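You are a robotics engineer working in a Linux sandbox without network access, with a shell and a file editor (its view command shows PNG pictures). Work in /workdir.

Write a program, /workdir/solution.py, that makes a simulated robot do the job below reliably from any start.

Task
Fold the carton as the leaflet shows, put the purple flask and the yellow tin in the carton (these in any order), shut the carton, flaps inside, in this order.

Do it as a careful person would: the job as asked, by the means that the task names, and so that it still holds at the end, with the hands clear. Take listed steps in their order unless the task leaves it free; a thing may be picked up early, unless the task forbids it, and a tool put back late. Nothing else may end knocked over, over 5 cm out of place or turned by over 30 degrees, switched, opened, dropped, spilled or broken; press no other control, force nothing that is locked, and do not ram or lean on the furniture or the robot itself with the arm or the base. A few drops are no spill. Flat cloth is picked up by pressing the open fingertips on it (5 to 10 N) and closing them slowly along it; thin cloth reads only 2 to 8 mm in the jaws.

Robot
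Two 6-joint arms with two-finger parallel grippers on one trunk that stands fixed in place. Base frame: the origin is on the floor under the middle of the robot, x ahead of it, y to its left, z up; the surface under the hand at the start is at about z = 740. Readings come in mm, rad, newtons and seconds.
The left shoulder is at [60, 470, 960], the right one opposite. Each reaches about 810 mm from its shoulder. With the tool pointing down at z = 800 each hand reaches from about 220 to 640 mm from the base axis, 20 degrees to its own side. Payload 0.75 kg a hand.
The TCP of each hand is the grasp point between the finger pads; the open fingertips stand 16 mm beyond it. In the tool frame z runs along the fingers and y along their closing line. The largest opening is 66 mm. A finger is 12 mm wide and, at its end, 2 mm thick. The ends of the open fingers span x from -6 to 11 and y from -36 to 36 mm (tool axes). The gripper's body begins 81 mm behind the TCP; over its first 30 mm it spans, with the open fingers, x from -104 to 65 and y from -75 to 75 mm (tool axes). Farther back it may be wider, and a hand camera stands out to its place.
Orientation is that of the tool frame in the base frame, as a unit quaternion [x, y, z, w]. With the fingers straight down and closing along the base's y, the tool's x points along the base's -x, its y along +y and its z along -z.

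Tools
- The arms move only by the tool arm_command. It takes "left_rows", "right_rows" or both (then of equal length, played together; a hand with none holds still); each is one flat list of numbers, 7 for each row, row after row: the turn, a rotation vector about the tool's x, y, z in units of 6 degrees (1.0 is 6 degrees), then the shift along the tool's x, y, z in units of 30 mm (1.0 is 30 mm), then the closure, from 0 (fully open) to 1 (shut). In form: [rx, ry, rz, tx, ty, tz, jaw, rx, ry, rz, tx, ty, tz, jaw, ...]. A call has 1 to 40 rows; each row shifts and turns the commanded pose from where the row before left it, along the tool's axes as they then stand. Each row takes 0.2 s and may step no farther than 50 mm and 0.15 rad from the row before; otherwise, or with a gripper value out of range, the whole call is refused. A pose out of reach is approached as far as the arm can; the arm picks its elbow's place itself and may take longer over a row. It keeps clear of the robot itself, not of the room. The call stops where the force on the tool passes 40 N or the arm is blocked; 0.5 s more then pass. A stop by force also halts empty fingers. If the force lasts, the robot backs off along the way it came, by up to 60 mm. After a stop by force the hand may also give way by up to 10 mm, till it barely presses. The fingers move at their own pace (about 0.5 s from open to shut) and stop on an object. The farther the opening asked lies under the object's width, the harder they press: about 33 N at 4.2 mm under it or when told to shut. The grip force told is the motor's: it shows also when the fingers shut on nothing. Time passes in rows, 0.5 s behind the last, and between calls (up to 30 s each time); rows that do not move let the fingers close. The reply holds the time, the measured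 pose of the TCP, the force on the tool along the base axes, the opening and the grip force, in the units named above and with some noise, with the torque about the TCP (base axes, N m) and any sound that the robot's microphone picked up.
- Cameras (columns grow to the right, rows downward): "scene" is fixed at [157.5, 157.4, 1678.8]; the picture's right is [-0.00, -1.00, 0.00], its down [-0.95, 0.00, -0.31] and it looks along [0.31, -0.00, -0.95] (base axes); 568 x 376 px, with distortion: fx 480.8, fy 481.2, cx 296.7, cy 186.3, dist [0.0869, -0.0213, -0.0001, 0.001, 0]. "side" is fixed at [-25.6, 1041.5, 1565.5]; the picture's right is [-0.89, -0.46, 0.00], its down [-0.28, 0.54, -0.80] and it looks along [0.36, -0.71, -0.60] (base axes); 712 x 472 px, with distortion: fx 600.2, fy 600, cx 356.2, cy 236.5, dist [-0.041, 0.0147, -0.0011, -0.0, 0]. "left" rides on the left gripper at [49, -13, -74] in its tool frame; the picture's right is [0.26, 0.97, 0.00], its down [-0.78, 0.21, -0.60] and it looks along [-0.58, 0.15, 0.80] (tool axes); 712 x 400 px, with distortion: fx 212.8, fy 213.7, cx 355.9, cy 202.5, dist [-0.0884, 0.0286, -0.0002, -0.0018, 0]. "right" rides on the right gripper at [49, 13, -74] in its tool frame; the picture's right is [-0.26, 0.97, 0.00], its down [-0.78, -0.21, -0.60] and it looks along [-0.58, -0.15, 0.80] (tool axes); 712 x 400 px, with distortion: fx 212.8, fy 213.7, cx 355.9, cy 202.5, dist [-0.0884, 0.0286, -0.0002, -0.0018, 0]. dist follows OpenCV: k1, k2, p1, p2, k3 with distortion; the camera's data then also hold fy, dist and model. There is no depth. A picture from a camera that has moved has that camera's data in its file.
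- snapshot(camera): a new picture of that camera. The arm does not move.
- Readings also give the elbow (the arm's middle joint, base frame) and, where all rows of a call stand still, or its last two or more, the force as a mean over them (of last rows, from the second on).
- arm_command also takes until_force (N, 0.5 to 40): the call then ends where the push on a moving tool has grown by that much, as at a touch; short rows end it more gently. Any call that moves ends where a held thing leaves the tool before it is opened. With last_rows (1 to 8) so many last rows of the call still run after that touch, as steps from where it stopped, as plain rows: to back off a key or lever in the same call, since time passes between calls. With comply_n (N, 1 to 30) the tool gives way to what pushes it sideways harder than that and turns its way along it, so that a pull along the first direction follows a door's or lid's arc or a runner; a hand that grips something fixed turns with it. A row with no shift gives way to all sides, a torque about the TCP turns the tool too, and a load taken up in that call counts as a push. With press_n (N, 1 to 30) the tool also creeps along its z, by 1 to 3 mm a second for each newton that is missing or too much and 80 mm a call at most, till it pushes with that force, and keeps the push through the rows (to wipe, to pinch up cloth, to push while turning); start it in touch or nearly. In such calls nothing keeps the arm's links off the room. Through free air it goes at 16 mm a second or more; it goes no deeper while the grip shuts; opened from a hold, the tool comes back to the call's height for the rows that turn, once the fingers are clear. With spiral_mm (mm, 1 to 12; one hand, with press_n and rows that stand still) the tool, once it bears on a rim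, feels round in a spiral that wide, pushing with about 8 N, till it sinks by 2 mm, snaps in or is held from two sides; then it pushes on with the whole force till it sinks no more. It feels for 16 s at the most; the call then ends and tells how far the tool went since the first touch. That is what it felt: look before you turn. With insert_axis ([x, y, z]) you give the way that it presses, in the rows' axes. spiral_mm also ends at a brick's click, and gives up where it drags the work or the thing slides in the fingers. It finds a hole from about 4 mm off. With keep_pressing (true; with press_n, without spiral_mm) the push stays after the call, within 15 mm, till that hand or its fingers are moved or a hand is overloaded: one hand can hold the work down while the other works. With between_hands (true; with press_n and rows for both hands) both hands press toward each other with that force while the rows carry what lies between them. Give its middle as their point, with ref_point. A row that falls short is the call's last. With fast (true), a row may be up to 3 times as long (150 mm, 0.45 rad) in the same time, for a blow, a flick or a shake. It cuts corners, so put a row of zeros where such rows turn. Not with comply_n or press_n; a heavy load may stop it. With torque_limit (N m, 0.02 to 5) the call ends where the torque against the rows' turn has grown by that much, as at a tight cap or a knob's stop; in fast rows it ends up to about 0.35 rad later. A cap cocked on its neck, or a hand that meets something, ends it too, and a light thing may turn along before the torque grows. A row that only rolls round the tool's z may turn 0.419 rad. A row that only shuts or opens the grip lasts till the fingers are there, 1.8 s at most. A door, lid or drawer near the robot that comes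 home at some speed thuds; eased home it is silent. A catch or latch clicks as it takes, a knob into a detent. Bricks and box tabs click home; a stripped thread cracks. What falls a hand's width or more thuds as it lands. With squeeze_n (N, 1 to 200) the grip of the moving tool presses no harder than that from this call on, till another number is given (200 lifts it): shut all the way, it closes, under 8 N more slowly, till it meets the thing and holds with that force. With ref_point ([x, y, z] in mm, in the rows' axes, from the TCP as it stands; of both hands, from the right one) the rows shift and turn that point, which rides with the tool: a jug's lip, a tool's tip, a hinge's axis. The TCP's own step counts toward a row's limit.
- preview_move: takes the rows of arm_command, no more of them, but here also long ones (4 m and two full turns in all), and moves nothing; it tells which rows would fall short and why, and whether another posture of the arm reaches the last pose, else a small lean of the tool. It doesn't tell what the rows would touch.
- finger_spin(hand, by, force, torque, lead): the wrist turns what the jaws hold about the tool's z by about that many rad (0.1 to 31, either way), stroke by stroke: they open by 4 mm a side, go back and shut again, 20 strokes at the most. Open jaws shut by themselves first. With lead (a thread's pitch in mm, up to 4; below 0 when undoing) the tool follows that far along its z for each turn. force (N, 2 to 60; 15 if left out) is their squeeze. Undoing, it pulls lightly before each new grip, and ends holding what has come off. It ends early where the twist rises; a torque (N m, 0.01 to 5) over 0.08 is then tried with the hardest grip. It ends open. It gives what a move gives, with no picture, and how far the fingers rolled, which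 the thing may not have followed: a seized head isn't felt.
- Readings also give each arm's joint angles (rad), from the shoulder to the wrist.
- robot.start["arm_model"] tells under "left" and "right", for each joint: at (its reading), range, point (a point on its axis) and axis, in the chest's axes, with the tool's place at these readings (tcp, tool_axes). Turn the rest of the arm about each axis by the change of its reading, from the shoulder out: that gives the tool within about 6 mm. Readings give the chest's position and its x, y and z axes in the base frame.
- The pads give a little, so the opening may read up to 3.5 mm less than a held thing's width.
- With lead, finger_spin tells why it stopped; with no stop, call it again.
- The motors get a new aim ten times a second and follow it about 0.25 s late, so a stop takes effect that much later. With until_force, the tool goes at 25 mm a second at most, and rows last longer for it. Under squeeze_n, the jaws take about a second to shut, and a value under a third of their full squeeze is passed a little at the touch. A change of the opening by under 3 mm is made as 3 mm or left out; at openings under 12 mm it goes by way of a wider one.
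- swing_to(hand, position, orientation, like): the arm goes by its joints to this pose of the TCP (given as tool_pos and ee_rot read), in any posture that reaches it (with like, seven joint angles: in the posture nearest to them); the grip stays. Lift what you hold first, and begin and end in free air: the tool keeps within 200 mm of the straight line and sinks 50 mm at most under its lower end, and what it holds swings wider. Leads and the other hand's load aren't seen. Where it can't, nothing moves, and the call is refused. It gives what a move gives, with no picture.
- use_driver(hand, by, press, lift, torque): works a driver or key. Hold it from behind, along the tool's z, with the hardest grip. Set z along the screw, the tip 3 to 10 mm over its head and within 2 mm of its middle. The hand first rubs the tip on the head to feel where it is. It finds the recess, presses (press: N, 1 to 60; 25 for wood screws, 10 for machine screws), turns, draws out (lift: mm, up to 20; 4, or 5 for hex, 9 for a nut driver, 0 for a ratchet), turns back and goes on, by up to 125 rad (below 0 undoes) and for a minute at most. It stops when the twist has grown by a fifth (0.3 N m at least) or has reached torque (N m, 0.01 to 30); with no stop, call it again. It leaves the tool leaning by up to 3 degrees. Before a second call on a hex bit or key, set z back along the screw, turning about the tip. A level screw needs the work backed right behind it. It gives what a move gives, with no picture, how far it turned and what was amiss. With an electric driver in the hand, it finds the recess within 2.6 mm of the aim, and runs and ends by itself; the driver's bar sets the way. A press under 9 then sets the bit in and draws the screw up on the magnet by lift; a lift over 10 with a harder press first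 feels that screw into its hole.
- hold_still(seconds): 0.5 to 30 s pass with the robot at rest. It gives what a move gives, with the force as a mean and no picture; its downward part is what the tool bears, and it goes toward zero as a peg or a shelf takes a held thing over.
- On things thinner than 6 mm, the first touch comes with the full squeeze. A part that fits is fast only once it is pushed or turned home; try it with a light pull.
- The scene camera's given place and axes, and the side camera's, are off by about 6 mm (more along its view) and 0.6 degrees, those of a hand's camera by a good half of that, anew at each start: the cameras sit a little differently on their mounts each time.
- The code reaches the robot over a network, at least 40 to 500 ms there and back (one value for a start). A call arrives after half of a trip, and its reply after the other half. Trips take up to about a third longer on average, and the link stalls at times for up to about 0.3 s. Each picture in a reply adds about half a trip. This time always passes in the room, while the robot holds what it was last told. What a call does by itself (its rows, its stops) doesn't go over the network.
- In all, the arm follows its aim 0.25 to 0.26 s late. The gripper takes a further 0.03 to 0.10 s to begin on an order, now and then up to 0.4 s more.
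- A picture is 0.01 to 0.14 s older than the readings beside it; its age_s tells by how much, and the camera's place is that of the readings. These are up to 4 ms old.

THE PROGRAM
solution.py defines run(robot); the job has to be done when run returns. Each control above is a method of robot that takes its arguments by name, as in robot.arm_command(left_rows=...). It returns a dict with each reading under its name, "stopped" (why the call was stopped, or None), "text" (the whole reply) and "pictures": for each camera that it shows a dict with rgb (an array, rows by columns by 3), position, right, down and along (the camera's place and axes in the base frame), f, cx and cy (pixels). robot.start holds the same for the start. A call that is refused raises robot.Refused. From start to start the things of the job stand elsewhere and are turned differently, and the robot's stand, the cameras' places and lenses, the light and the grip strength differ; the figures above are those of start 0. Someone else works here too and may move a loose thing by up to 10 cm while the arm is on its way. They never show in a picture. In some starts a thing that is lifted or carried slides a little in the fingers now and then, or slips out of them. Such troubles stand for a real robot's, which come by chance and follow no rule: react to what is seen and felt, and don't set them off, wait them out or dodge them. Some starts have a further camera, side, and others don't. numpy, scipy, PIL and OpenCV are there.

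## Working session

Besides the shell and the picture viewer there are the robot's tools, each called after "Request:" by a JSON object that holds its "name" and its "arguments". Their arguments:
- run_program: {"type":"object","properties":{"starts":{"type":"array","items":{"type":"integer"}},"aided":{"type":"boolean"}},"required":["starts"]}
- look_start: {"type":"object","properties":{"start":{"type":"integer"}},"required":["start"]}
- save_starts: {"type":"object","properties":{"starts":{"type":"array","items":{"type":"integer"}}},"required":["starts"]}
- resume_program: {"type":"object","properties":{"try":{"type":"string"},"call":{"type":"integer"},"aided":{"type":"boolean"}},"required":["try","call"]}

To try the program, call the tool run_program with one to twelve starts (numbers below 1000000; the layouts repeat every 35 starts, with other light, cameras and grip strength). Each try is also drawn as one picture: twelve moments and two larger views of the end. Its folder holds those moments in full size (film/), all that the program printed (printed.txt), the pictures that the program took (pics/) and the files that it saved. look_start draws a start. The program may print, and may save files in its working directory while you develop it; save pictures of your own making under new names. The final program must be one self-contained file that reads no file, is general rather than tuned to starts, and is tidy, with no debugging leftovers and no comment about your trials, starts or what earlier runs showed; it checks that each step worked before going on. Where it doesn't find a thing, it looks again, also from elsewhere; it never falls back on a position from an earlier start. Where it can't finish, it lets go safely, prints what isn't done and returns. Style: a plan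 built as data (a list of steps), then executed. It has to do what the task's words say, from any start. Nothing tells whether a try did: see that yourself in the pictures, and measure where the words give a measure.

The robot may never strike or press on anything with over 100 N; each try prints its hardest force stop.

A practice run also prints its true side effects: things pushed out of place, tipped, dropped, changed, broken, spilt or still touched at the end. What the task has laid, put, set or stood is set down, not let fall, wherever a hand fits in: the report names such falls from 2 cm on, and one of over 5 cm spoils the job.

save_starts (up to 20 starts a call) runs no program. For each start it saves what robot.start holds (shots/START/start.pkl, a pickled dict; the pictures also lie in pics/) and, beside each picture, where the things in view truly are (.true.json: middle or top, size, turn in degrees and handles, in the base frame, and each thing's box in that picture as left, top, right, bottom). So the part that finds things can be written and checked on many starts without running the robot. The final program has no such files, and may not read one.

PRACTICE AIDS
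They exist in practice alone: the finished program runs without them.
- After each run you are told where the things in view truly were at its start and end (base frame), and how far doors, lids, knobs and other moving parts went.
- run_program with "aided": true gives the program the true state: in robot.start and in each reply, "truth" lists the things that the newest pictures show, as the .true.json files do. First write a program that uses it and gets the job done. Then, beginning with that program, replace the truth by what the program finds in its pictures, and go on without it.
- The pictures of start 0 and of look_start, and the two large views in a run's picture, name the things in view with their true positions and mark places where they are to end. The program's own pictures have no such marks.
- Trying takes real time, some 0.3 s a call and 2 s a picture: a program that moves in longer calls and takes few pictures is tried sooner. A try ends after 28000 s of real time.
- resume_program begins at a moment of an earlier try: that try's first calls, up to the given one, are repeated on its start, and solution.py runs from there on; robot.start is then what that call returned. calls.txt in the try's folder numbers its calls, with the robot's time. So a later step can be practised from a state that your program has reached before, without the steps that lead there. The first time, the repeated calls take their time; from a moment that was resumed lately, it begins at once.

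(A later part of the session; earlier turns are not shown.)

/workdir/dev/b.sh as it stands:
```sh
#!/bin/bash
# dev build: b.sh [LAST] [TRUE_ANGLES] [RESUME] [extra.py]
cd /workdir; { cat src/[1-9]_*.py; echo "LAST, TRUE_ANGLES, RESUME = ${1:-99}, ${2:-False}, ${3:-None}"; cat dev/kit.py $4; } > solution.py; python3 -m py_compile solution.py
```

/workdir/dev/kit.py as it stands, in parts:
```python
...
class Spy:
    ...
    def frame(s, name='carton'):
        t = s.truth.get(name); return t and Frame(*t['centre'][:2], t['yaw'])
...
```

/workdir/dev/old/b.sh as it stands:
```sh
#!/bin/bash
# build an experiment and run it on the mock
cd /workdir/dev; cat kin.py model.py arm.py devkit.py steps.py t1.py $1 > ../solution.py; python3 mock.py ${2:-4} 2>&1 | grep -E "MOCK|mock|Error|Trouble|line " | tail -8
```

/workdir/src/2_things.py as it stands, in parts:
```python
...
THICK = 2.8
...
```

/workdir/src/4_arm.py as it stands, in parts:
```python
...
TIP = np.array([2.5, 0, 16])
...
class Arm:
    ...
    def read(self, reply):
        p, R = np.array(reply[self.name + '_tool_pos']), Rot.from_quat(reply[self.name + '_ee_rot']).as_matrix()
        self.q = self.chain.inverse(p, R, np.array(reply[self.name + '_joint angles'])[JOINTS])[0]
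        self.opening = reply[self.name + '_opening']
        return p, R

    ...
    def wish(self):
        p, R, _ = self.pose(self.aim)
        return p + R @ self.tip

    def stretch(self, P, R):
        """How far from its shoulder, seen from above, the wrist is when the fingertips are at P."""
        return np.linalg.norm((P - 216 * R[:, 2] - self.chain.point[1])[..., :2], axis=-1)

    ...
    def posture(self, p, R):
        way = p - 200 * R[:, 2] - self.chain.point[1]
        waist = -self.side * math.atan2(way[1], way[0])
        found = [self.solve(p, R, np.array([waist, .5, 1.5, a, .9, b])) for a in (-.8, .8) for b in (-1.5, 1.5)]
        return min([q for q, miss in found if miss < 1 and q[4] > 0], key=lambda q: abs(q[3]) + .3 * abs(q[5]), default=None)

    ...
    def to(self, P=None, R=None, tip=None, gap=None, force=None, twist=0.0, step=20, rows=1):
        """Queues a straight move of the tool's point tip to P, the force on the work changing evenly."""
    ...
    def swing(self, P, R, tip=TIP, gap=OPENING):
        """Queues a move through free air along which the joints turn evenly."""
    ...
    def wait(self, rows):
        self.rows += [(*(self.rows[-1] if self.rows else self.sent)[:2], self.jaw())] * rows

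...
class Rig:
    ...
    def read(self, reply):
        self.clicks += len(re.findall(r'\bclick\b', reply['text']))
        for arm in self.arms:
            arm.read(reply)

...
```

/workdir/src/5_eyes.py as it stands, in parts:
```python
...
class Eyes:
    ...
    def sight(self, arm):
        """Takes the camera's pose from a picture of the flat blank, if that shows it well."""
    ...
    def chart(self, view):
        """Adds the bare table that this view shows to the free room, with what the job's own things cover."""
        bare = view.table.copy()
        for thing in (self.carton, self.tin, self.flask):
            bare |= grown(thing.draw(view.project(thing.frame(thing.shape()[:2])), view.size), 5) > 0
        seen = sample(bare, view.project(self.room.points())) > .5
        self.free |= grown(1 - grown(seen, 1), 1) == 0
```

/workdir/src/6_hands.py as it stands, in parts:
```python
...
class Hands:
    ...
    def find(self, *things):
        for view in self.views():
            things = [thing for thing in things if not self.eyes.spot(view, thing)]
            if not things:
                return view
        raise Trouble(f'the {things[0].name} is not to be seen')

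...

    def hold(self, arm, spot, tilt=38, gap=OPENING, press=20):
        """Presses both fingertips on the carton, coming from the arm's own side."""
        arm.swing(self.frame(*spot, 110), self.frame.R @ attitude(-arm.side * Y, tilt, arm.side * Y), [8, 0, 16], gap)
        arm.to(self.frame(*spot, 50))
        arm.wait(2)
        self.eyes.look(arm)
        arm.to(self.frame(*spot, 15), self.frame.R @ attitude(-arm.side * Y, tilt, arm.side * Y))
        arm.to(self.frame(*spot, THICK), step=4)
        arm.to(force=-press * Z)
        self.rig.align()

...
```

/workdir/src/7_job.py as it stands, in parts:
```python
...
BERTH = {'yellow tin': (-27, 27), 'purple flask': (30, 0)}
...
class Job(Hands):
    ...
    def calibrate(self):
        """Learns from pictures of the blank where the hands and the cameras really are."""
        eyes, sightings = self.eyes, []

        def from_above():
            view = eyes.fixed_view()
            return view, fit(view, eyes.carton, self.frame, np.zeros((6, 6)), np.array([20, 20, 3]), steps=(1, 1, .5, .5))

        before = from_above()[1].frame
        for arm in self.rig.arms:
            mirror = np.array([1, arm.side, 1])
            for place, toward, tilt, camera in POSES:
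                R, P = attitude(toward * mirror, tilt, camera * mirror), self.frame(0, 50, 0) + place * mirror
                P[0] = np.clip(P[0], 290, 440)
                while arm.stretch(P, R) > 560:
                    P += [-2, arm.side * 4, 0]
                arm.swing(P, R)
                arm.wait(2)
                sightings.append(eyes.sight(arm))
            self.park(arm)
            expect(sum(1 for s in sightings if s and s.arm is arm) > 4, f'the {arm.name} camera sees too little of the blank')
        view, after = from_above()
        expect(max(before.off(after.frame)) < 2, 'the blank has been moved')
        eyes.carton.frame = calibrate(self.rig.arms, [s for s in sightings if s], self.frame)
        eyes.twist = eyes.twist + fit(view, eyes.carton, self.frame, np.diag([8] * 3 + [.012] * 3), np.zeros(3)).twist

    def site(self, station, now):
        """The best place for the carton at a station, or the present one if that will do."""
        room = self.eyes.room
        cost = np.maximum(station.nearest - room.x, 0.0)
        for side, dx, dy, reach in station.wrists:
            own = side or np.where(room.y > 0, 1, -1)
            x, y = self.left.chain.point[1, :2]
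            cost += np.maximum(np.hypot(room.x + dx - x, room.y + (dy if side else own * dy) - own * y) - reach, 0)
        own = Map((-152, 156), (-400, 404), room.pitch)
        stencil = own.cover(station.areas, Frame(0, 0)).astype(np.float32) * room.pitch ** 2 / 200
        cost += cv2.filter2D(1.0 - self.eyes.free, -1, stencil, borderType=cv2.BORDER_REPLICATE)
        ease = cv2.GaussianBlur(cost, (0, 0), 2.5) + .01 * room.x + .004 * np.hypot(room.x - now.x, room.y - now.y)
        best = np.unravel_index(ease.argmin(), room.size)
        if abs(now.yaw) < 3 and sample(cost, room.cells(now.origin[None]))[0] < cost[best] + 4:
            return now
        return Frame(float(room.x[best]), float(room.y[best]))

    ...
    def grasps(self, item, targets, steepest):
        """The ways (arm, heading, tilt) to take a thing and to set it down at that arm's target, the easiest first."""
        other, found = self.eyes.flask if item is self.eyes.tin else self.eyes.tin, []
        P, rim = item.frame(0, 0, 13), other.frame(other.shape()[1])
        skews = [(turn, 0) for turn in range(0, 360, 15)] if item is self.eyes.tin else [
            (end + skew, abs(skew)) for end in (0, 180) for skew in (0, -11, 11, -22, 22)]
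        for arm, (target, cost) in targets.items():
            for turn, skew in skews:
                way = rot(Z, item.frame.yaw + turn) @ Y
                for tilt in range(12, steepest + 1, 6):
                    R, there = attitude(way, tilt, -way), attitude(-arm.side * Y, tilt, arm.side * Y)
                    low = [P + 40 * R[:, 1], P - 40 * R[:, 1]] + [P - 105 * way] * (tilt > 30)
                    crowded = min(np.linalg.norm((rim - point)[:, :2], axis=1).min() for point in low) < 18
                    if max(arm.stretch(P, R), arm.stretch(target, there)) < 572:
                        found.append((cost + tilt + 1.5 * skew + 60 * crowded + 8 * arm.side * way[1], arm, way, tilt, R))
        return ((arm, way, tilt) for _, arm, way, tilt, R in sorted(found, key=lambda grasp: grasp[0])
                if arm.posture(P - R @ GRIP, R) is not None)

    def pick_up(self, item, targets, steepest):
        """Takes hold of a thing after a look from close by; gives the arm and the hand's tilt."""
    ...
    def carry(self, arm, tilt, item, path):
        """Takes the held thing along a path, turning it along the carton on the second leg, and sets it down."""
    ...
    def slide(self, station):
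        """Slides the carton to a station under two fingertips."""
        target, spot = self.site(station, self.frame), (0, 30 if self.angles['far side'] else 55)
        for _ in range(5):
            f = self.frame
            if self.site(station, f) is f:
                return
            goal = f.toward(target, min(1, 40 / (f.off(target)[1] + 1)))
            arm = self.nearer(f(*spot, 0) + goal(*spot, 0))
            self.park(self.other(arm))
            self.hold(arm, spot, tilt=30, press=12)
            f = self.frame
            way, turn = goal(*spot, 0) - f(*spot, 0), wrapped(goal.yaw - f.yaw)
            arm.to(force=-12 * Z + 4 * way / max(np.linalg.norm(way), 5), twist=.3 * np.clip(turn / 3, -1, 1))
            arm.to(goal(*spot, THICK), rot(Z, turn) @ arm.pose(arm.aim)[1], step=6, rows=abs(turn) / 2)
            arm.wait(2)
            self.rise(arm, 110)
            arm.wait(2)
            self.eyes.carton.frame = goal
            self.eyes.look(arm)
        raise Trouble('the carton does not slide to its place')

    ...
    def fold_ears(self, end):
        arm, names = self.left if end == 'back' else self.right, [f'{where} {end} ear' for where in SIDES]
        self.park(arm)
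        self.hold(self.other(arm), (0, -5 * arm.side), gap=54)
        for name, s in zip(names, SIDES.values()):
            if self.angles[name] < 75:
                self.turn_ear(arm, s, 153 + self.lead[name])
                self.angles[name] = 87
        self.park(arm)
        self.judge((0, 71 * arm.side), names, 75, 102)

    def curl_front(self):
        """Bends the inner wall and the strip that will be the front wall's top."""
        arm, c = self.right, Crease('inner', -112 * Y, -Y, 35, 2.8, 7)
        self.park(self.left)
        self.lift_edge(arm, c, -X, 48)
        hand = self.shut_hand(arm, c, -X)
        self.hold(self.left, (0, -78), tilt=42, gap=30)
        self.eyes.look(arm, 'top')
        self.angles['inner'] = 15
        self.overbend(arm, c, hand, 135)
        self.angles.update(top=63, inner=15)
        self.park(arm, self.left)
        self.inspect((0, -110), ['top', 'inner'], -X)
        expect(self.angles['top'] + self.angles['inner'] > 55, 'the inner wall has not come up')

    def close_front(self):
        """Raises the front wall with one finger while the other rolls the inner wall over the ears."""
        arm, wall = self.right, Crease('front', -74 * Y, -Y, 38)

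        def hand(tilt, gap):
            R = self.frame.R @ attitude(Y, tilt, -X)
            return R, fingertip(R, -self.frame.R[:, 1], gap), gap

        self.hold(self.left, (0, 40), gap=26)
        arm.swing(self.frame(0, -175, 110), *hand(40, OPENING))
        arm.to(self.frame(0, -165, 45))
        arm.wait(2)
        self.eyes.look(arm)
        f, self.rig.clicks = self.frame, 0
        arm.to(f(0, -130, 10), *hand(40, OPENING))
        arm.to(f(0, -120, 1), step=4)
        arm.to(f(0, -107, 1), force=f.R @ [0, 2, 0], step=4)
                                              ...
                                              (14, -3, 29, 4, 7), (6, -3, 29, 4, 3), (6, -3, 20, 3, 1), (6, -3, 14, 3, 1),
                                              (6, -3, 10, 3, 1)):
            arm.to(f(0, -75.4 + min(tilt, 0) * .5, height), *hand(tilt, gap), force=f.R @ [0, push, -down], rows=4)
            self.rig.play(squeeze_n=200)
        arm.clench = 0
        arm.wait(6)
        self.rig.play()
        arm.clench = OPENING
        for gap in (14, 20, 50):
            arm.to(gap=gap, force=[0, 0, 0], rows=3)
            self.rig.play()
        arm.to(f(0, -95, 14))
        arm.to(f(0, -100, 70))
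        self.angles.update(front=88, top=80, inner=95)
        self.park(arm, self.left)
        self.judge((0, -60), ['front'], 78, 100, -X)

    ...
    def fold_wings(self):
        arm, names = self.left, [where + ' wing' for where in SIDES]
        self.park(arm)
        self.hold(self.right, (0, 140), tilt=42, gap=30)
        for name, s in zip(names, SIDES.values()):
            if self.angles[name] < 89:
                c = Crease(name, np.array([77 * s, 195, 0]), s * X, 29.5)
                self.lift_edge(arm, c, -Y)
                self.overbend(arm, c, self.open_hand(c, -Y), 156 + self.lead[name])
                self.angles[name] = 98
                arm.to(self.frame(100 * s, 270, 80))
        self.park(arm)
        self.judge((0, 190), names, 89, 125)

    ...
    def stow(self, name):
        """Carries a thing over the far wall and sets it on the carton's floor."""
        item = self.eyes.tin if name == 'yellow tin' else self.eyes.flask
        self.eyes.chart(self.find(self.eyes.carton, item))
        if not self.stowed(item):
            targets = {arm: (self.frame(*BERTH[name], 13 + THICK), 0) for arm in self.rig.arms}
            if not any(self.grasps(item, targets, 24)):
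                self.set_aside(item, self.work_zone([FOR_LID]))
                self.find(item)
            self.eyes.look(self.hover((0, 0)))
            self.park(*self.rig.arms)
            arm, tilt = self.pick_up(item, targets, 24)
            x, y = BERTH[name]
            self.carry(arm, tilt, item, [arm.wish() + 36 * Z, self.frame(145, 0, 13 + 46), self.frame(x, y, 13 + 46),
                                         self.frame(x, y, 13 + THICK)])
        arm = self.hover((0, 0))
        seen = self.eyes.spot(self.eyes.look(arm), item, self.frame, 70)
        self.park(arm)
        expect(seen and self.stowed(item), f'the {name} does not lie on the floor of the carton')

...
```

```bash
cd /workdir; python3 - <<'E'
def sub(f,*pairs):
    s=open(f).read()
    for a,b in zip(pairs[::2],pairs[1::2]):
        assert a in s,a
        s=s.replace(a,b)
    open(f,'w').write(s)
sub('/workdir/dev/mock.py','<845','<836')
sub('/workdir/src/6_hands.py','def hold(self, arm, spot, tilt=38,','def hold(self, arm, spot, tilt=45,')
sub('/workdir/src/7_job.py','(0, 140), tilt=42, gap=30','(0, 130), gap=30','(0, -78), tilt=42, gap=30','(0, -78), gap=30','(0, 40), gap=26','(0, 40), gap=18',
'(14, 20, 50)','(14, 20, 30)','arm.to(f(0, -95, 14))\n        arm.to(f(0, -100, 70))','arm.to(f(0, -85, 14))\n        arm.to(f(0, -90, 70))','(0, -5 * arm.side), gap=54','(0, -5 * arm.side), tilt=40, gap=54')
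E
cat > dev/sub.py <<'E'
def sub(f,*pairs):
    f='/workdir/'+f; s=open(f).read()
    for a,b in zip(pairs[::2],pairs[1::2]):
        assert a in s,a
        s=s.replace(a,b)
    open(f,'w').write(s)
E
dev/b.sh; (python3 dev/mock.py 0 1 2 3 4 5 6 7 8 9 > tmp/m1.txt &  python3 dev/mock.py 10 11 12 13 14 15 16 17 18 19 > tmp/m2.txt; wait); cat tmp/m1.txt tmp/m2.txt | cut -c1-420
```

```text
0 952s C1(420,178) yR18(542,-108) C3(322,176) C5(378,56) C9(370,-4) yR12(343,23) pL42(570,152) pL18(400,-4) Trouble with "put the yellow tin in the carton": the right hand cannot reach [515.  -4. 799.] Trouble with "put the purple flask in the carton": the left hand cannot reach [515.  -4. 799.] | 15:hands=10 20:hands=14
1 984s C1(316,5) pL24(526,304) yR12(534,-136) C3(318,64) C5(378,56) C9(286,40) C14(370,-32) yR12(343,-5) pL12(400,-32) Trouble with "put the yellow tin in the carton": the right hand cannot reach [515. -32. 799.] Trouble with "put the purple flask in the carton": the left hand cannot reach [515. -32. 799.] | 11:jump r=-32 15:hands=10 18:jump r=-31 20:hands=15
2 196s C1(273,-9) Trouble with "calibrate the hands and cameras": the left hand cannot reach [328.  51. 810.] FAILED 1 calibrate the hands and cameras |
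3 960s C1(315,-132) pR30(570,-200) yR12(602,-296) C3(318,-108) C5(374,-60) C9(302,-56) C14(366,-32) yR12(339,-5) pR12(396,-32) | 15:hands=10 20:hands=15
4 926s C1(344,-38) pR36(526,-68) C3(318,-64) C5(366,-84) C9(302,-52) C14(362,-64) yR12(335,-37) pR24(392,-64) | 6:platform r=8 15:hands=9 20:hands=17
5 970s C1(318,-2) yR12(526,-172) C3(318,64) C5(378,48) C9(302,8) C14(370,-36) yR12(343,-9) pR48(494,-32) pR18(400,-36) | 15:hands=10 20:hands=15
6 938s C1(324,-52) yL24(534,92) C3(314,-52) C5(378,-56) C9(290,-4) C14(366,-56) yL12(339,-29) pR18(396,-56) Trouble with "put the yellow tin in the carton": the left hand cannot reach [511. -56. 799.] | 11:jump r=-31 15:hands=9 20:hands=16
7 950s C1(346,3) yR12(438,-240) C3(318,64) C5(378,24) C9(302,4) C14(370,-40) yR12(343,-13) pR12(400,-40) | 3:q5 l=21 15:hands=10 20:hands=16
8 954s C1(405,112) C3(322,112) C5(378,56) C9(286,44) C14(370,-36) yR36(526,-72) yR12(343,-9) pL24(400,-36) Trouble with "put the purple flask in the carton": the left hand cannot reach [515. -36. 799.] | 11:jump r=-32 15:hands=10 20:hands=15
9 973s C1(447,53) pR12(530,-172) C3(318,72) C5(378,52) C9(306,4) C14(370,-36) yL36(558,128) yL12(343,-9) pR12(400,-36) Trouble with "put the yellow tin in the carton": the left hand cannot reach [515. -36. 799.] | 15:hands=10 20:hands=15
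10 953s C1(379,123) C3(322,116) C5(378,56) C9(286,44) C14(370,-36) yR30(526,-72) yR12(343,-9) pL18(400,-36) Trouble with "put the purple flask in the carton": the left hand cannot reach [515. -36. 799.] | 11:jump r=-32 15:hands=10 20:hands=15
11 943s C1(330,-158) pL18(542,100) C3(322,-156) C5(378,-56) C9(302,-56) C14(370,-40) yR12(343,-13) pL18(400,-40) Trouble with "put the purple flask in the carton": the left hand cannot reach [515. -40. 799.] | 15:hands=10 20:hands=16
12 937s C1(345,-22) C3(318,64) C5(378,48) C9(298,20) C14(370,-36) yR12(343,-9) pL18(400,-36) Trouble with "put the purple flask in the carton": the left hand cannot reach [515. -36. 799.] | 15:hands=10 20:hands=15
13 959s C1(298,-48) pL12(538,164) yR12(542,-228) C3(318,-64) C5(378,-64) C9(302,-52) C14(366,-52) yR12(339,-25) pL18(396,-52) Trouble with "put the purple flask in the carton": the left hand cannot reach [511. -52. 799.] | 15:hands=9 20:hands=16
14 958s C1(372,118) C3(322,116) C5(378,40) C9(286,44) C14(370,-36) yL36(518,60) yL12(343,-9) pL18(400,-36) Trouble with "put the yellow tin in the carton": the left hand cannot reach [515. -36. 799.] Trouble with "put the purple flask in the carton": the left hand cannot reach [515. -36. 799.] | 3:q5 l=21 11:jump r=-32 15:hands=10 20:hands=15
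15 923s C1(319,6) yR12(546,-176) pL42(542,228) C3(318,-64) C5(378,-48) yR12(351,-21) pL18(408,-48) Trouble with "put the purple flask in the carton": the left hand cannot reach [523. -48. 799.] | 15:hands=10 20:hands=16
16 919s C1(286,-37) yR12(542,-212) pR30(538,-92) C3(318,-64) C5(378,-48) yR12(351,-21) pR18(408,-48) | 15:hands=10 20:hands=16
17 961s C1(344,109) yR24(542,-100) C3(322,108) C5(378,64) C9(290,40) C14(370,-28) yR12(343,-1) pL12(400,-28) Trouble with "put the yellow tin in the carton": the right hand cannot reach [515. -28. 799.] Trouble with "put the purple flask in the carton": the left hand cannot reach [515. -28. 799.] | 1:q5 l=24 3:q5 l=6 3:jump l=-72 11:jump r=-32 15:hands=10 18:jump r=-39 20:hands=15
18 910s C1(346,-118) pL12(550,136) C3(318,-76) C5(378,-36) yR24(351,-9) pL18(408,-36) Trouble with "put the purple flask in the carton": the left hand cannot reach [523. -36. 799.] | 15:hands=10 20:hands=15
19 934s C1(371,47) C3(318,68) C5(378,52) C9(298,24) C14(370,-36) yR24(343,-9) pL18(400,-36) Trouble with "put the purple flask in the carton": the left hand cannot reach [515. -36. 799.] | 15:hands=10 20:hands=15
```

```bash
cd /workdir; python3 - <<'E'
exec(open('dev/sub.py').read())
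sub('src/7_job.py',
"""                arm.swing(P, R)
                arm.wait(2)
                sightings.append(eyes.sight(arm))
""","""                if arm.posture(P - R @ TIP, R) is not None:
                    arm.swing(P, R)
                    arm.wait(2)
                    sightings.append(eyes.sight(arm))
""",
"(0, 0), 2.5) + .01 * room.x","(0, 0), 1.6) + .02 * room.x",
"spot, tilt=30, press=12","spot, tilt=20, press=12",
"if max(arm.stretch(P, R), arm.stretch(target, there)) < 572:","if max(arm.stretch(P, R), np.max(arm.stretch(target, there))) < 572:",
"""            targets = {arm: (self.frame(*BERTH[name], 13 + THICK), 0) for arm in self.rig.arms}
            if not any(self.grasps(item, targets, 24)):
""","""            if not any(self.grasps(item, paths(), 24)):
""",
"""            arm, tilt = self.pick_up(item, targets, 24)
            x, y = BERTH[name]
            self.carry(arm, tilt, item, [arm.wish() + 36 * Z, self.frame(145, 0, 13 + 46), self.frame(x, y, 13 + 46),
                                         self.frame(x, y, 13 + THICK)])
""","""            arm, tilt = self.pick_up(item, paths(), 24)
            self.carry(arm, tilt, item, [arm.wish() + 36 * Z, *paths()[arm][0]])
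""",
"""        self.eyes.chart(self.find(self.eyes.carton, item))
""","""
        def paths():
            return {arm: (self.frame([(130, 65 * arm.side, 46), (*BERTH[name], 46), (*BERTH[name], THICK)]) + 13 * Z, 0)
                    for arm in self.rig.arms}

        self.eyes.chart(self.find(self.eyes.carton, item))
""")
E
dev/b.sh; V=1 python3 dev/mock.py 4 | awk '{k=$1" "$2; if(!(k in m)||$4<m[k]){m[k]=$4;l[k]=$0}; c[k]++} END{for(k in l) print l[k], "n="c[k]}' | sort -n -k1 -k2 | cut -c1-130;  (python3 dev/mock.py 0 1 2 3 5 6 7 8 9 > tmp/m1.txt &  python3 dev/mock.py 10 11 12 13 14 15 16 17 18 19 > tmp/m2.txt; wait); cat tmp/m1.txt tmp/m2.txt | sed 's/1[15]:hands=[0-9]*//; s/20:hands=[0-9]*//' | cut -c1-320
```

```text
4 930s C1(344,-38) pR36(526,-68) C3(310,-48) C5(366,-96) C9(290,-64) C14(354,-76) yR12(327,-49) pR24(384,-76) | 6:platform r=8 15:
15 135 6 8 [-67. 188.  47.] [-13. 109. -15.] [ 65. -22. -70.] [-100.   21.  -88.] n=4
15 136 6 16 [-62. 192.  40.] [-21. 111. -17.] [ 65. -22. -70.] [-100.   21.  -88.] n=1
20 189 8 17 [  4. -23.  93.] [  8. -72.  97.] [ 8.  2. 16.] [ 8.  0. 16.] n=2
0 944s C1(420,178) yR18(538,-92) C3(310,176) C5(370,80) C9(370,-4) yR12(343,23) pL42(570,152) pL18(400,-4) | 6:platform l=12  
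1 957s C1(316,5) pL24(522,300) C3(310,44) C5(370,48) C9(286,40) C14(362,-20) yR12(335,7) pL18(392,-20) | 6:platform l=11 11:jump r=-32  
2 970s C1(273,-9) yR18(538,-104) pL18(530,80) C3(306,40) C5(370,16) C9(290,20) C14(362,-24) yR12(335,3) pL18(392,-24) | 6:platform l=11 11:jump r=-31  
3 951s C1(315,-132) pR30(570,-200) yR18(534,-84) C3(310,-120) C5(370,-76) C9(290,-68) C14(362,-32) yR12(335,-5) pR12(392,-32) | 6:platform r=12  
5 957s C1(318,-2) yR12(538,-172) C3(310,-44) C5(370,-44) C9(290,-16) C14(362,-24) yR12(335,3) pR48(486,-20) pR24(392,-24) | 6:platform r=11 11:jump r=-31  
6 891s C1(324,-52) yL24(534,84) C3(310,-52) C5(370,-56) C9(286,-8) C14(358,-64) yL18(534,84) yL18(534,84) yL18(534,84) yL18(534,84) Trouble with "put the yellow tin in the carton": the yellow tin is out of reach FAILED 18 put the yellow tin in the carton | 6:platform r=11 11:jump r=-32  18:jump r=-90
7 948s C1(346,3) yR18(534,-88) C3(310,44) C5(370,32) C9(290,20) C14(362,-24) yR12(335,3) pR12(392,-24) | 6:platform l=11 11:jump r=-31  
8 953s C1(405,112) C3(310,112) C5(370,76) C9(282,48) C14(362,-20) yR36(526,-72) yR12(335,7) pL24(392,-20) | 6:platform l=12 11:jump r=-33  
9 968s C1(447,53) pR12(530,-172) C3(310,56) C5(370,56) C9(294,20) C14(362,-24) yL36(558,128) yL18(335,3) pR12(392,-24) | 6:platform l=11 11:jump r=-31  
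10 952s C1(379,123) C3(310,124) C5(370,76) C9(282,48) C14(362,-20) yR30(526,-72) yR12(335,7) pL18(392,-20) | 6:platform l=12 11:jump r=-33  
11 916s C1(330,-158) C3(310,-156) C5(370,-80) C9(290,-76) C14(362,-56) yR12(335,-29) pL24(392,-56) | 6:platform r=12  
12 929s C1(345,-22) C3(310,44) C5(370,44) C9(290,24) C14(362,-24) yR12(335,3) pL18(392,-24) | 6:platform l=11 11:jump r=-31  
13 944s C1(298,-48) pL12(534,164) yR12(538,-220) C3(306,-48) C5(370,-68) C9(290,-64) C14(362,-60) yR12(335,-33) pL12(534,164) pL12(534,164) pL12(534,164) pL12(534,164) Trouble with "put the purple flask in the carton": the purple flask is out of reach FAILED 19 put the purple flask in the carton | 6:platform r=11  19:j
14 951s C1(372,118) C3(310,120) C5(370,52) C9(282,48) C14(362,-20) yL36(518,60) yL18(335,7) pL18(392,-20) | 6:platform l=11 11:jump r=-33  
15 925s C1(319,6) yR12(538,-176) pL42(530,80) C3(310,-44) C5(370,-44) C14(358,-76) yR12(331,-49) pL18(530,80) pL18(530,80) pL18(530,80) pL18(530,80) Trouble with "put the purple flask in the carton": the purple flask is out of reach FAILED 19 put the purple flask in the carton | 6:platform r=11  19:jump r=-88
16 918s C1(286,-37) yR12(534,-208) C3(306,-44) C5(370,-44) yR12(343,-17) pR30(494,-32) pR18(400,-44) | 6:platform r=11  
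17 936s C1(344,109) C3(310,108) C5(370,76) C9(286,44) C14(362,-20) yR24(335,7) pL18(392,-20) | 1:q5 l=24 3:q5 l=20 6:platform l=12 11:jump r=-32  
18 907s C1(346,-118) pL12(542,136) C3(310,-80) C5(370,-44) yR24(343,-17) pL24(400,-44) | 6:platform r=11  
19 929s C1(371,47) C3(310,52) C5(370,52) C9(290,32) C14(362,-32) yR24(335,-5) pL18(392,-32) | 6:platform l=11 11:jump r=-31  
```

```bash
cd /workdir; ls; wc -l src/* dev/*.py dev/*.sh; cat src/1_base.py src/2_things.py
```

```text
__pycache__
dev
pics
runs
shots
solution.py
src
start0
tmp
    84 src/1_base.py
    93 src/2_things.py
   218 src/3_vision.py
   231 src/4_arm.py
   133 src/5_eyes.py
   221 src/6_hands.py
   507 src/7_job.py
    55 src/8_plan.py
    30 dev/cam.py
    14 dev/fing.py
   101 dev/fit0.py
    35 dev/fit1.py
     6 dev/hist.py
    56 dev/kin.py
   120 dev/kit.py
    22 dev/lay.py
    21 dev/lib.py
    73 dev/mock.py
    40 dev/model.py
    17 dev/off.py
    25 dev/sheet.py
     6 dev/sub.py
     3 dev/b.sh
  2111 total
"""Folds a mailer carton, puts the purple flask and the yellow tin in it and shuts it.

Lengths are in mm, forces in N and angles in degrees, but for the joints' (rad). In the carton's own frame the
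origin lies under the middle of its floor, Y points to the lid and X across, away from the robot.
"""
import copy
import math
import re
from collections import namedtuple

import cv2
import numpy as np
from scipy.optimize import least_squares
from scipy.spatial.transform import Rotation as Rot

X, Y, Z = np.eye(3)
TABLE = 740.0


class Trouble(Exception):
    """A step did not go as it should."""


def expect(condition, complaint):
    if not condition:
        raise Trouble(complaint)


# ---------------------------------------------------------------- geometry

def sin(angle):
    return np.sin(np.radians(angle))


def cos(angle):
    return np.cos(np.radians(angle))


def unit(v):
    return np.asarray(v, float) / np.linalg.norm(v)


def spun(vector):
    return cv2.Rodrigues(np.asarray(vector, float))[0]


def rot(axis, angle):
    return spun(unit(axis) * math.radians(angle))


def rotvec(R):
    return Rot.from_matrix(R).as_rotvec()


def squared_up(R):
    u, _, vt = np.linalg.svd(R)
    return u @ vt


def wrapped(angle):
    return (angle + 180) % 360 - 180


class Frame:
    """A place and heading on the table; called with points of its own, it gives them in the base frame."""

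    def __init__(self, x, y, yaw=0.0):
        self.x, self.y, self.yaw = x, y, wrapped(yaw)
        self.origin, self.R = np.array([x, y, TABLE]), rot(Z, yaw)

    def __call__(self, *P):
        return self.origin + np.array(P[0] if len(P) == 1 else P, float) @ self.R.T

    def local(self, P):
        return (P - self.origin) @ self.R

    def moved(self, dx, dy, dyaw=0.0):
        return Frame(self.x + dx, self.y + dy, self.yaw + dyaw)

    def toward(self, other, share):
        return self.moved(*share * np.array([other.x - self.x, other.y - self.y, wrapped(other.yaw - self.yaw)]))

    def off(self, other):
        return math.hypot(other.x - self.x, other.y - self.y), abs(wrapped(other.yaw - self.yaw))


# ---------------------------------------------------------------- the things' shapes

THICK = 2.8
HALF = THICK / 2

# An upright prism, hinged on its parent at a crease through point, from which it extends along way.
Part = namedtuple('Part', 'outline parent point way low high', defaults=(None, None, None, 0.0, THICK))


def mirrored(*half):
    return list(half) + [(-x, y) for x, y in reversed(half)]


def blank():
    parts = {
        'base': Part(mirrored((81.5, -74), (81.5, 74))),
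        'front': Part(mirrored((81.5, -112), (81.5, -74)), 'base', -74 * Y, -Y),
        'top': Part(mirrored((79, -119), (79, -112)), 'front', -112 * Y, -Y),
        'inner': Part(mirrored((28, -154), (29, -157.5), (61, -157.5), (62, -154), (76, -154), (78.5, -119)),
                      'top', -119 * Y, -Y),
        'back': Part(mirrored((81.5, 74), (81.5, 112)), 'base', 74 * Y, Y),
        'lid': Part(mirrored((77, 112), (77, 250)), 'back', 112 * Y, Y),
        'flap': Part(mirrored((73, 250), (61, 280)), 'lid', 250 * Y, Y),
    }
    for s, where in ((1, 'far'), (-1, 'near')):
        def flipped(*points):
            return [(s * x, y) for x, y in points]
        side = where + ' side'
        parts[side] = Part(flipped((81.5, -71), (119.5, -71), (119.5, 71), (81.5, 71)), 'base', 81.5 * s * X, s * X)
        parts[where + ' front ear'] = Part(
            flipped((84.5, -118.5), (107.5, -118.5), (118, -99), (118, -71), (84.5, -71)), side, -71 * Y, -Y)
        parts[where + ' back ear'] = Part(
            flipped((84.5, 117), (107.5, 117), (118, 98), (118, 71), (84.5, 71)), side, 71 * Y, Y)
        parts[where + ' wing'] = Part(
            flipped((77, 119), (85, 122.5), (92, 129), (99, 139), (106.5, 153), (106.5, 231), (77, 244)),
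            'lid', 77 * s * X, s * X)
    return parts


FLASK = {'body': Part(mirrored((18, -31), (21, -28), (21, 27), (17, 31)), high=26),
         'cap': Part(mirrored((9, 31), (9, 56)), low=6, high=20)}
TIN = {'body': Part([(26.5 * cos(a), 26.5 * sin(a)) for a in range(0, 360, 15)], high=26)}


class Thing:
    """Hinged prisms with a place on the table, their outlines kept as close-set points."""

    def __init__(self, name, parts):
        self.name, self.parts = name, parts
        self.frame, self.angles = None, dict.fromkeys(parts, 0.0)
        rows = []
        for k, part in enumerate(parts.values()):
            corners = np.array(part.outline, float)
            for a, b in zip(corners, np.roll(corners, -1, 0)):
                n = max(1, round(np.linalg.norm(b - a) / 4))
                rows += [(k, i > 0 or n == 1, *a + (b - a) * i / n, *unit(b - a), part.low, part.high) for i in range(n)]
        rows = np.array(rows)
        self.owner, self.plain = rows[:, 0].astype(int), rows[:, 1] > 0
        self.flat = np.array([rows[:, [2, 3, 6]], rows[:, [2, 3, 7]], np.c_[rows[:, 2:4] + rows[:, 4:6], rows[:, 6]]])

    def borne_by(self, *names):
        """Tells for each point whether it moves with one of these hinges."""
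        names = set(names)
        for name, part in self.parts.items():
            if part.parent in names:
                names.add(name)
        return np.array([name in names for name in self.parts])[self.owner]

    def shape(self, angles=None):
        """The points of the lower faces, of the upper faces and a step along the outline, in the thing's frame."""
        angles, placed = {**self.angles, **(angles or {})}, {}
        for name, part in self.parts.items():
            R, t = placed.get(part.parent, (np.eye(3), np.zeros(3)))
            if part.parent:
                T = spun(math.radians(angles[name]) * np.array([part.way[1], -part.way[0], 0]))
                pivot = part.point + HALF * Z
                R, t = R @ T, t + R @ (pivot - T @ pivot)
            placed[name] = R, t
        R, t = (np.array(v)[self.owner] for v in zip(*placed.values()))
        return np.einsum('nij,knj->kni', R, self.flat) + t

    def draw(self, uv, size, chosen=None):
        """The mask of the parts whose lower and upper outlines lie at these pixels."""
        mask = np.zeros(size, np.uint8)
        for k, part in enumerate(self.parts.values()):
            own = self.owner == k
            if chosen is None or chosen[own][0]:
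                for s in np.linspace(0, 1, 2 + int((part.high - part.low) / 6)):
                    outline = np.clip(uv[0, own] * (1 - s) + uv[1, own] * s, -3000, 3000)
                    cv2.fillPoly(mask, [np.round(outline * 8).astype(np.int32)], 1, shift=3)
        return mask
```

```bash
cd /workdir; cat src/3_vision.py
```

```text
# ---------------------------------------------------------------- pictures

class Map:
    """A grid over the table; rows run along the base's x, columns along its y."""

    def __init__(self, x, y, pitch):
        self.corner, self.pitch = np.array([x[0], y[0]]), pitch
        self.x, self.y = np.meshgrid(np.arange(*x, pitch), np.arange(*y, pitch), indexing='ij')
        self.size = self.x.shape

    def points(self, height=0.0):
        return np.stack([self.x, self.y, np.full(self.size, TABLE + height)], -1)

    def cells(self, P):
        return ((P[..., :2] - self.corner) / self.pitch)[..., ::-1]

    def cover(self, areas, frame):
        """The cells within any of these rectangles of a frame."""
        x, y, _ = np.moveaxis(frame.local(self.points()), 2, 0)
        return np.any([(x0 <= x) & (x <= x1) & (y0 <= y) & (y <= y1) for x0, x1, y0, y1 in areas], 0)

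    def clearance(self, taken):
        """How far each cell is from the taken ones; below zero within them."""
        outside, inside = (cv2.distanceTransform(mask.astype(np.uint8), cv2.DIST_L2, 5) for mask in (~taken, taken))
        return (outside - inside) * self.pitch


def sample(image, uv):
    uv = np.asarray(uv, np.float32)
    shape, uv = uv.shape[:-1], uv.reshape(-1, uv.shape[-2], 2)
    values = cv2.remap(image.astype(np.float32, copy=False), uv[..., 0], uv[..., 1], cv2.INTER_LINEAR)
    return values.reshape(shape + image.shape[2:])


def grown(mask, cells):
    return cv2.dilate(mask.astype(np.uint8), cv2.getStructuringElement(cv2.MORPH_ELLIPSE, (2 * cells + 1,) * 2))


class View:
    """A picture with its camera (R's rows: right, down, along) and its colours, judged against the table's."""

    def __init__(self, picture, pose=None, fingers=()):
        self.p, self.R = pose or self.given(picture)
        self.focus = np.array([picture['f'], picture.get('fy', picture['f'])])
        self.middle = np.array([picture['cx'], picture['cy']])
        self.dist = np.array(picture.get('dist', np.zeros(5)), float)
        self.rgb = cv2.GaussianBlur(np.asarray(picture['rgb'], np.float32), (0, 0), .7) + 3
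        self.size = self.rgb.shape[:2]
        logs = np.log(self.rgb)
        tones = np.dstack([logs[..., 0] - logs[..., 1], logs[..., 2] - logs[..., 1], logs[..., 1]])
        red, blue, light = np.moveaxis(tones - self.table_tone(tones), 2, 0)
        hidden = np.zeros(self.size, np.uint8)
        for finger in fingers:
            cv2.fillConvexPoly(hidden, cv2.convexHull(self.project(finger).astype(np.int32)), 1)
        light = self.light = np.where((grown(hidden, 12) > 0) & (light < -.35), -9, light)
        self.table = (red < .12) & (blue > -.3) & (blue < .3 + .2 * light) & (light > -1.2) & (self.rgb[..., 0] < 238)
        self.card = (red > .16) & (blue < -.03) & (blue > -.3 - red) & (light > -1.2)
        self.yellow = ~self.table & (blue < -.03 - red) & ((red < .45) | (blue < -1)) & (light > -1.2)
        self.purple = (red + blue > .42) & (blue > .03) & (blue < red + .05) & (abs(light + 3) < 2.8)
        self.pale = ~self.table & ~self.card & (light > -.3)

    @staticmethod
    def given(picture):
        axes = np.array([picture['right'], picture['down'], picture['along']], float)
        return np.array(picture['position'], float), squared_up(axes)

    def table_tone(self, tones):
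        """The table and the card make two peaks in redness, a known way apart."""
        seen = sample(tones, self.project(Map((230, 570), (-130, 340), 4).points())).reshape(-1, 3)
        seen = seen[seen[:, 2] > 4.3]
        trial = np.arange(-.3, .04, .01)
        near = [np.exp(-((seen[:, :1] - trial - lead) / .04) ** 2).sum(0) for lead in (0, .32)]
        best = trial[np.argmax(np.sqrt(near[0]) + .6 * np.sqrt(near[1]))]
        table = seen[abs(seen[:, 0] - best) < .05]
        return np.median(table, 0) if len(table) > 30 else np.array([best if len(seen) > 30 else -.15, -.16, 5])

    def project(self, P, twist=None):
        p, R = (self.p, self.R) if twist is None else self.twisted(twist)
        c = (P - p) @ R.T
        xy = c[..., :2] / np.maximum(c[..., 2:], np.linalg.norm(c[..., :2], axis=-1, keepdims=True) / 3 + 1e-6)
        x, y = xy[..., 0], xy[..., 1]
        k1, k2, p1, p2, k3 = self.dist
        r2 = x * x + y * y
        s = np.minimum(r2, 4.5)
        gain = 1 + s * (k1 + s * (k2 + s * k3))
        return self.middle + self.focus * np.stack([x * gain + 2 * p1 * x * y + p2 * (r2 + 2 * x * x),
                                                    y * gain + 2 * p2 * x * y + p1 * (r2 + 2 * y * y)], -1)

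    def twisted(self, twist):
        return self.p + twist[:3], self.R @ spun(twist[3:]).T

    def placed(self, p, R):
        view = copy.copy(self)
        view.p, view.R = p, R
        return view

    def matter(self, thing):
        """How much each pixel speaks for being part of the thing, from -1 to 1."""
        if thing.name == 'carton':
            return self.card.astype(np.float32) - self.table
        if thing.name == 'yellow tin':
            votes = np.select([self.yellow, self.table | self.purple, self.card, self.pale], [1, -1, -.6, .6], -.2)
        else:
            votes = np.select([self.purple, self.table, self.yellow, self.card, self.pale], [1, -1, 0, -.6, .7], .1)
        return votes.astype(np.float32)


def search(view, thing, guess, span, turns):
    """The frame within span of the guess whose silhouette best covers the thing's colours, and how well (to 1)."""
    shape = thing.shape()[:2]
    radius = np.linalg.norm(shape[..., :2], axis=-1).max() + 20
    pitch, level = max(1.5, radius / 80), shape[..., 2].mean()
    wide = Map((guess.x - radius - span, guess.x + radius + span), (guess.y - radius - span, guess.y + radius + span), pitch)
    own = Map((guess.x - radius, guess.x + radius), (guess.y - radius, guess.y + radius), pitch)
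    matter = sample(view.matter(thing), view.project(wide.points(level)))
    found = []
    for turn in turns:
        rays = guess.moved(0, 0, turn)(shape) - view.p
        mask = thing.draw(own.cells(view.p + rays * (TABLE + level - view.p[2]) / np.minimum(rays[..., 2:], -5)), own.size)
        rim = grown(mask, 7) - grown(mask, 1)
        stencil = (.6 * mask / max(mask.sum(), 1) - .4 * rim / max(rim.sum(), 1)).astype(np.float32)
        _, score, _, (column, row) = cv2.minMaxLoc(cv2.matchTemplate(matter, stencil, cv2.TM_CCORR))
        found.append((score, guess.moved(row * pitch - span, column * pitch - span, turn)))
    score, frame = max(found, key=lambda pair: pair[0])
    return frame, score


Fit = namedtuple('Fit', 'frame angles twist shift covariance agreed denied')


def fit(view, thing, frame, camera_doubt, frame_doubt, angle_doubts={}, ignored=(), steps=(2, 1, 1, .5)):
    """Draws the thing's silhouette onto its border with the table, by moving camera, thing and hinges.

    Each may move as far as its doubt: a matrix that makes the camera's twist, the others' standard deviations.
    """
    hinges, angles, n = list(angle_doubts), thing.angles, 6
    used = thing.plain & ~thing.borne_by(*ignored)
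    matter = view.matter(thing)
    inside = matter > 0 if thing.name == 'carton' else ~view.table
    layers = np.dstack([inside, view.table, view.rgb]).astype(np.float32)

    def state(x):
        bent = {h: angles[h] + angle_doubts[h] * v for h, v in zip(hinges, x[n + 3:])}
        return frame.moved(*x[n:n + 3] * frame_doubt), {**angles, **bent}, camera_doubt @ x[:n]

    def pixels(x):
        place, bent, twist = state(x)
        return view.project(place(thing.shape(bent)), twist)

    x = np.zeros(n + 3 + len(hinges))
    for step in steps:
        uv = pixels(x)
        face, index, normal = silhouette(view, thing, uv, used)
        if len(index) < 8:
            return Fit(frame, angles, np.zeros(6), np.zeros(6), np.eye(6), 0, 0)
        at = uv[face, index]
        miss, found = border(layers, at, normal, step)
        slopes = np.array([((pixels(x + .01 * d)[face, index] - at) * normal).sum(1) / .01 for d in np.eye(len(x))]).T
        change, noise = np.zeros(len(x)), max(1.5 * step, .7)
        for scale in (6, 3, 1.5, 1, 1):
            weight = found / (1 + ((slopes @ change - miss) / noise / scale) ** 2) / (2 * noise) ** 2
            information = slopes.T * weight @ slopes + np.eye(len(x))
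            change = np.linalg.solve(information, slopes.T @ (weight * miss) - x)
        x += change
    agreed = found & (abs(slopes @ change - miss) < 1.5)
    denied = (sample(matter, at - 4 * normal) < -.5) | (sample(matter, at + 4 * normal) > .5)
    return Fit(*state(x), x[:6], np.linalg.inv(information)[:6, :6], agreed.sum(), (denied & ~agreed).sum())


def silhouette(view, thing, uv, used):
    """The outline points that border on the background: their face, their number and the way out of the thing."""
    along = uv[2] - uv[0]
    across = along[:, ::-1] * [1, -1] / (np.linalg.norm(along, axis=1, keepdims=True) + 1e-9)
    index, normal = np.tile(np.arange(len(across)), 2), np.r_[across, -across]
    face = (((uv[1] - uv[0])[index] * normal).sum(1) > 0).astype(int)
    at, mask = uv[face, index], thing.draw(uv, view.size)
    keep = used[index] & (at > 3).all(1) & (at < np.array(view.size[::-1]) - 4).all(1)
    keep &= sample(mask, at + 2.5 * normal) + sample(mask, at + 5 * normal) < .1
    return face[keep], index[keep], normal[keep]


def border(layers, at, normal, step, count=11):
    """How far along each normal the thing's colour gives way to the table's, and whether it does."""
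    lag = max(1, round(2 / step))
    k = np.arange(-count - lag - 1, count + lag + 2)
    profile = sample(layers, at[:, None] + normal[:, None] * (k * step)[:, None])
    inside, table, rgb = profile[..., 0], profile[..., 1], profile[..., 2:]

    def shifted(values, by):
        return values[:, lag + 1 + by:lag + 2 + by + 2 * count]
    gate = (shifted(inside, -lag) + shifted(inside, -lag - 1) > 1.2) & (shifted(table, lag) + shifted(table, lag + 1) > 1.2)
    rise = np.linalg.norm(shifted(rgb, 1) - shifted(rgb, -1), axis=2)
    turning = .3 + np.maximum(shifted(table, lag // 2 + 1) - shifted(table, -(lag // 2) - 1), 0)
    score = gate * rise * turning * np.exp(-.5 * np.linspace(-1, 1, 2 * count + 1) ** 2)
    best, rows = np.clip(score.argmax(1), 1, 2 * count - 1), np.arange(len(at))
    a, b, c = (rise[rows, best + d] for d in (-1, 0, 1))
    fine = np.clip(.5 * (a - c) / np.minimum(a - 2 * b + c, -1e-6), -1, 1)
    return (best - count + fine) * step, score[rows, best] > 0


def best_angle(view, thing, name, angles):
    """That angle of a hinge at which the parts on it best cover the card's colour and follow the picture's edges."""
    moving, matter = thing.borne_by(name), view.matter(thing)
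    own = thing.plain & (thing.owner == list(thing.parts).index(name))
    others = thing.draw(view.project(thing.frame(thing.shape()[:2])), view.size, ~moving)
    light = np.where(view.light > -9, view.light, np.nan).astype(np.float32)
    scores = []
    for angle in angles:
        uv = view.project(thing.frame(thing.shape({name: angle})))
        covered = (thing.draw(uv, view.size, moving) > others) * matter
        along = uv[2, own] - uv[0, own]
        length = np.linalg.norm(along, axis=1, keepdims=True) + 1e-9
        across = along[:, ::-1] * [1, -1] / length
        rise = [np.nan_to_num(abs(sample(light, at + 1.2 * across) - sample(light, at - 1.2 * across))) for at in uv[:2, own]]
        scores.append(covered.sum() / length.mean() ** 2 / 16 + np.tanh(np.array(rise) / .08).sum() / 2)
    return float(angles[np.argmax(scores)])
```

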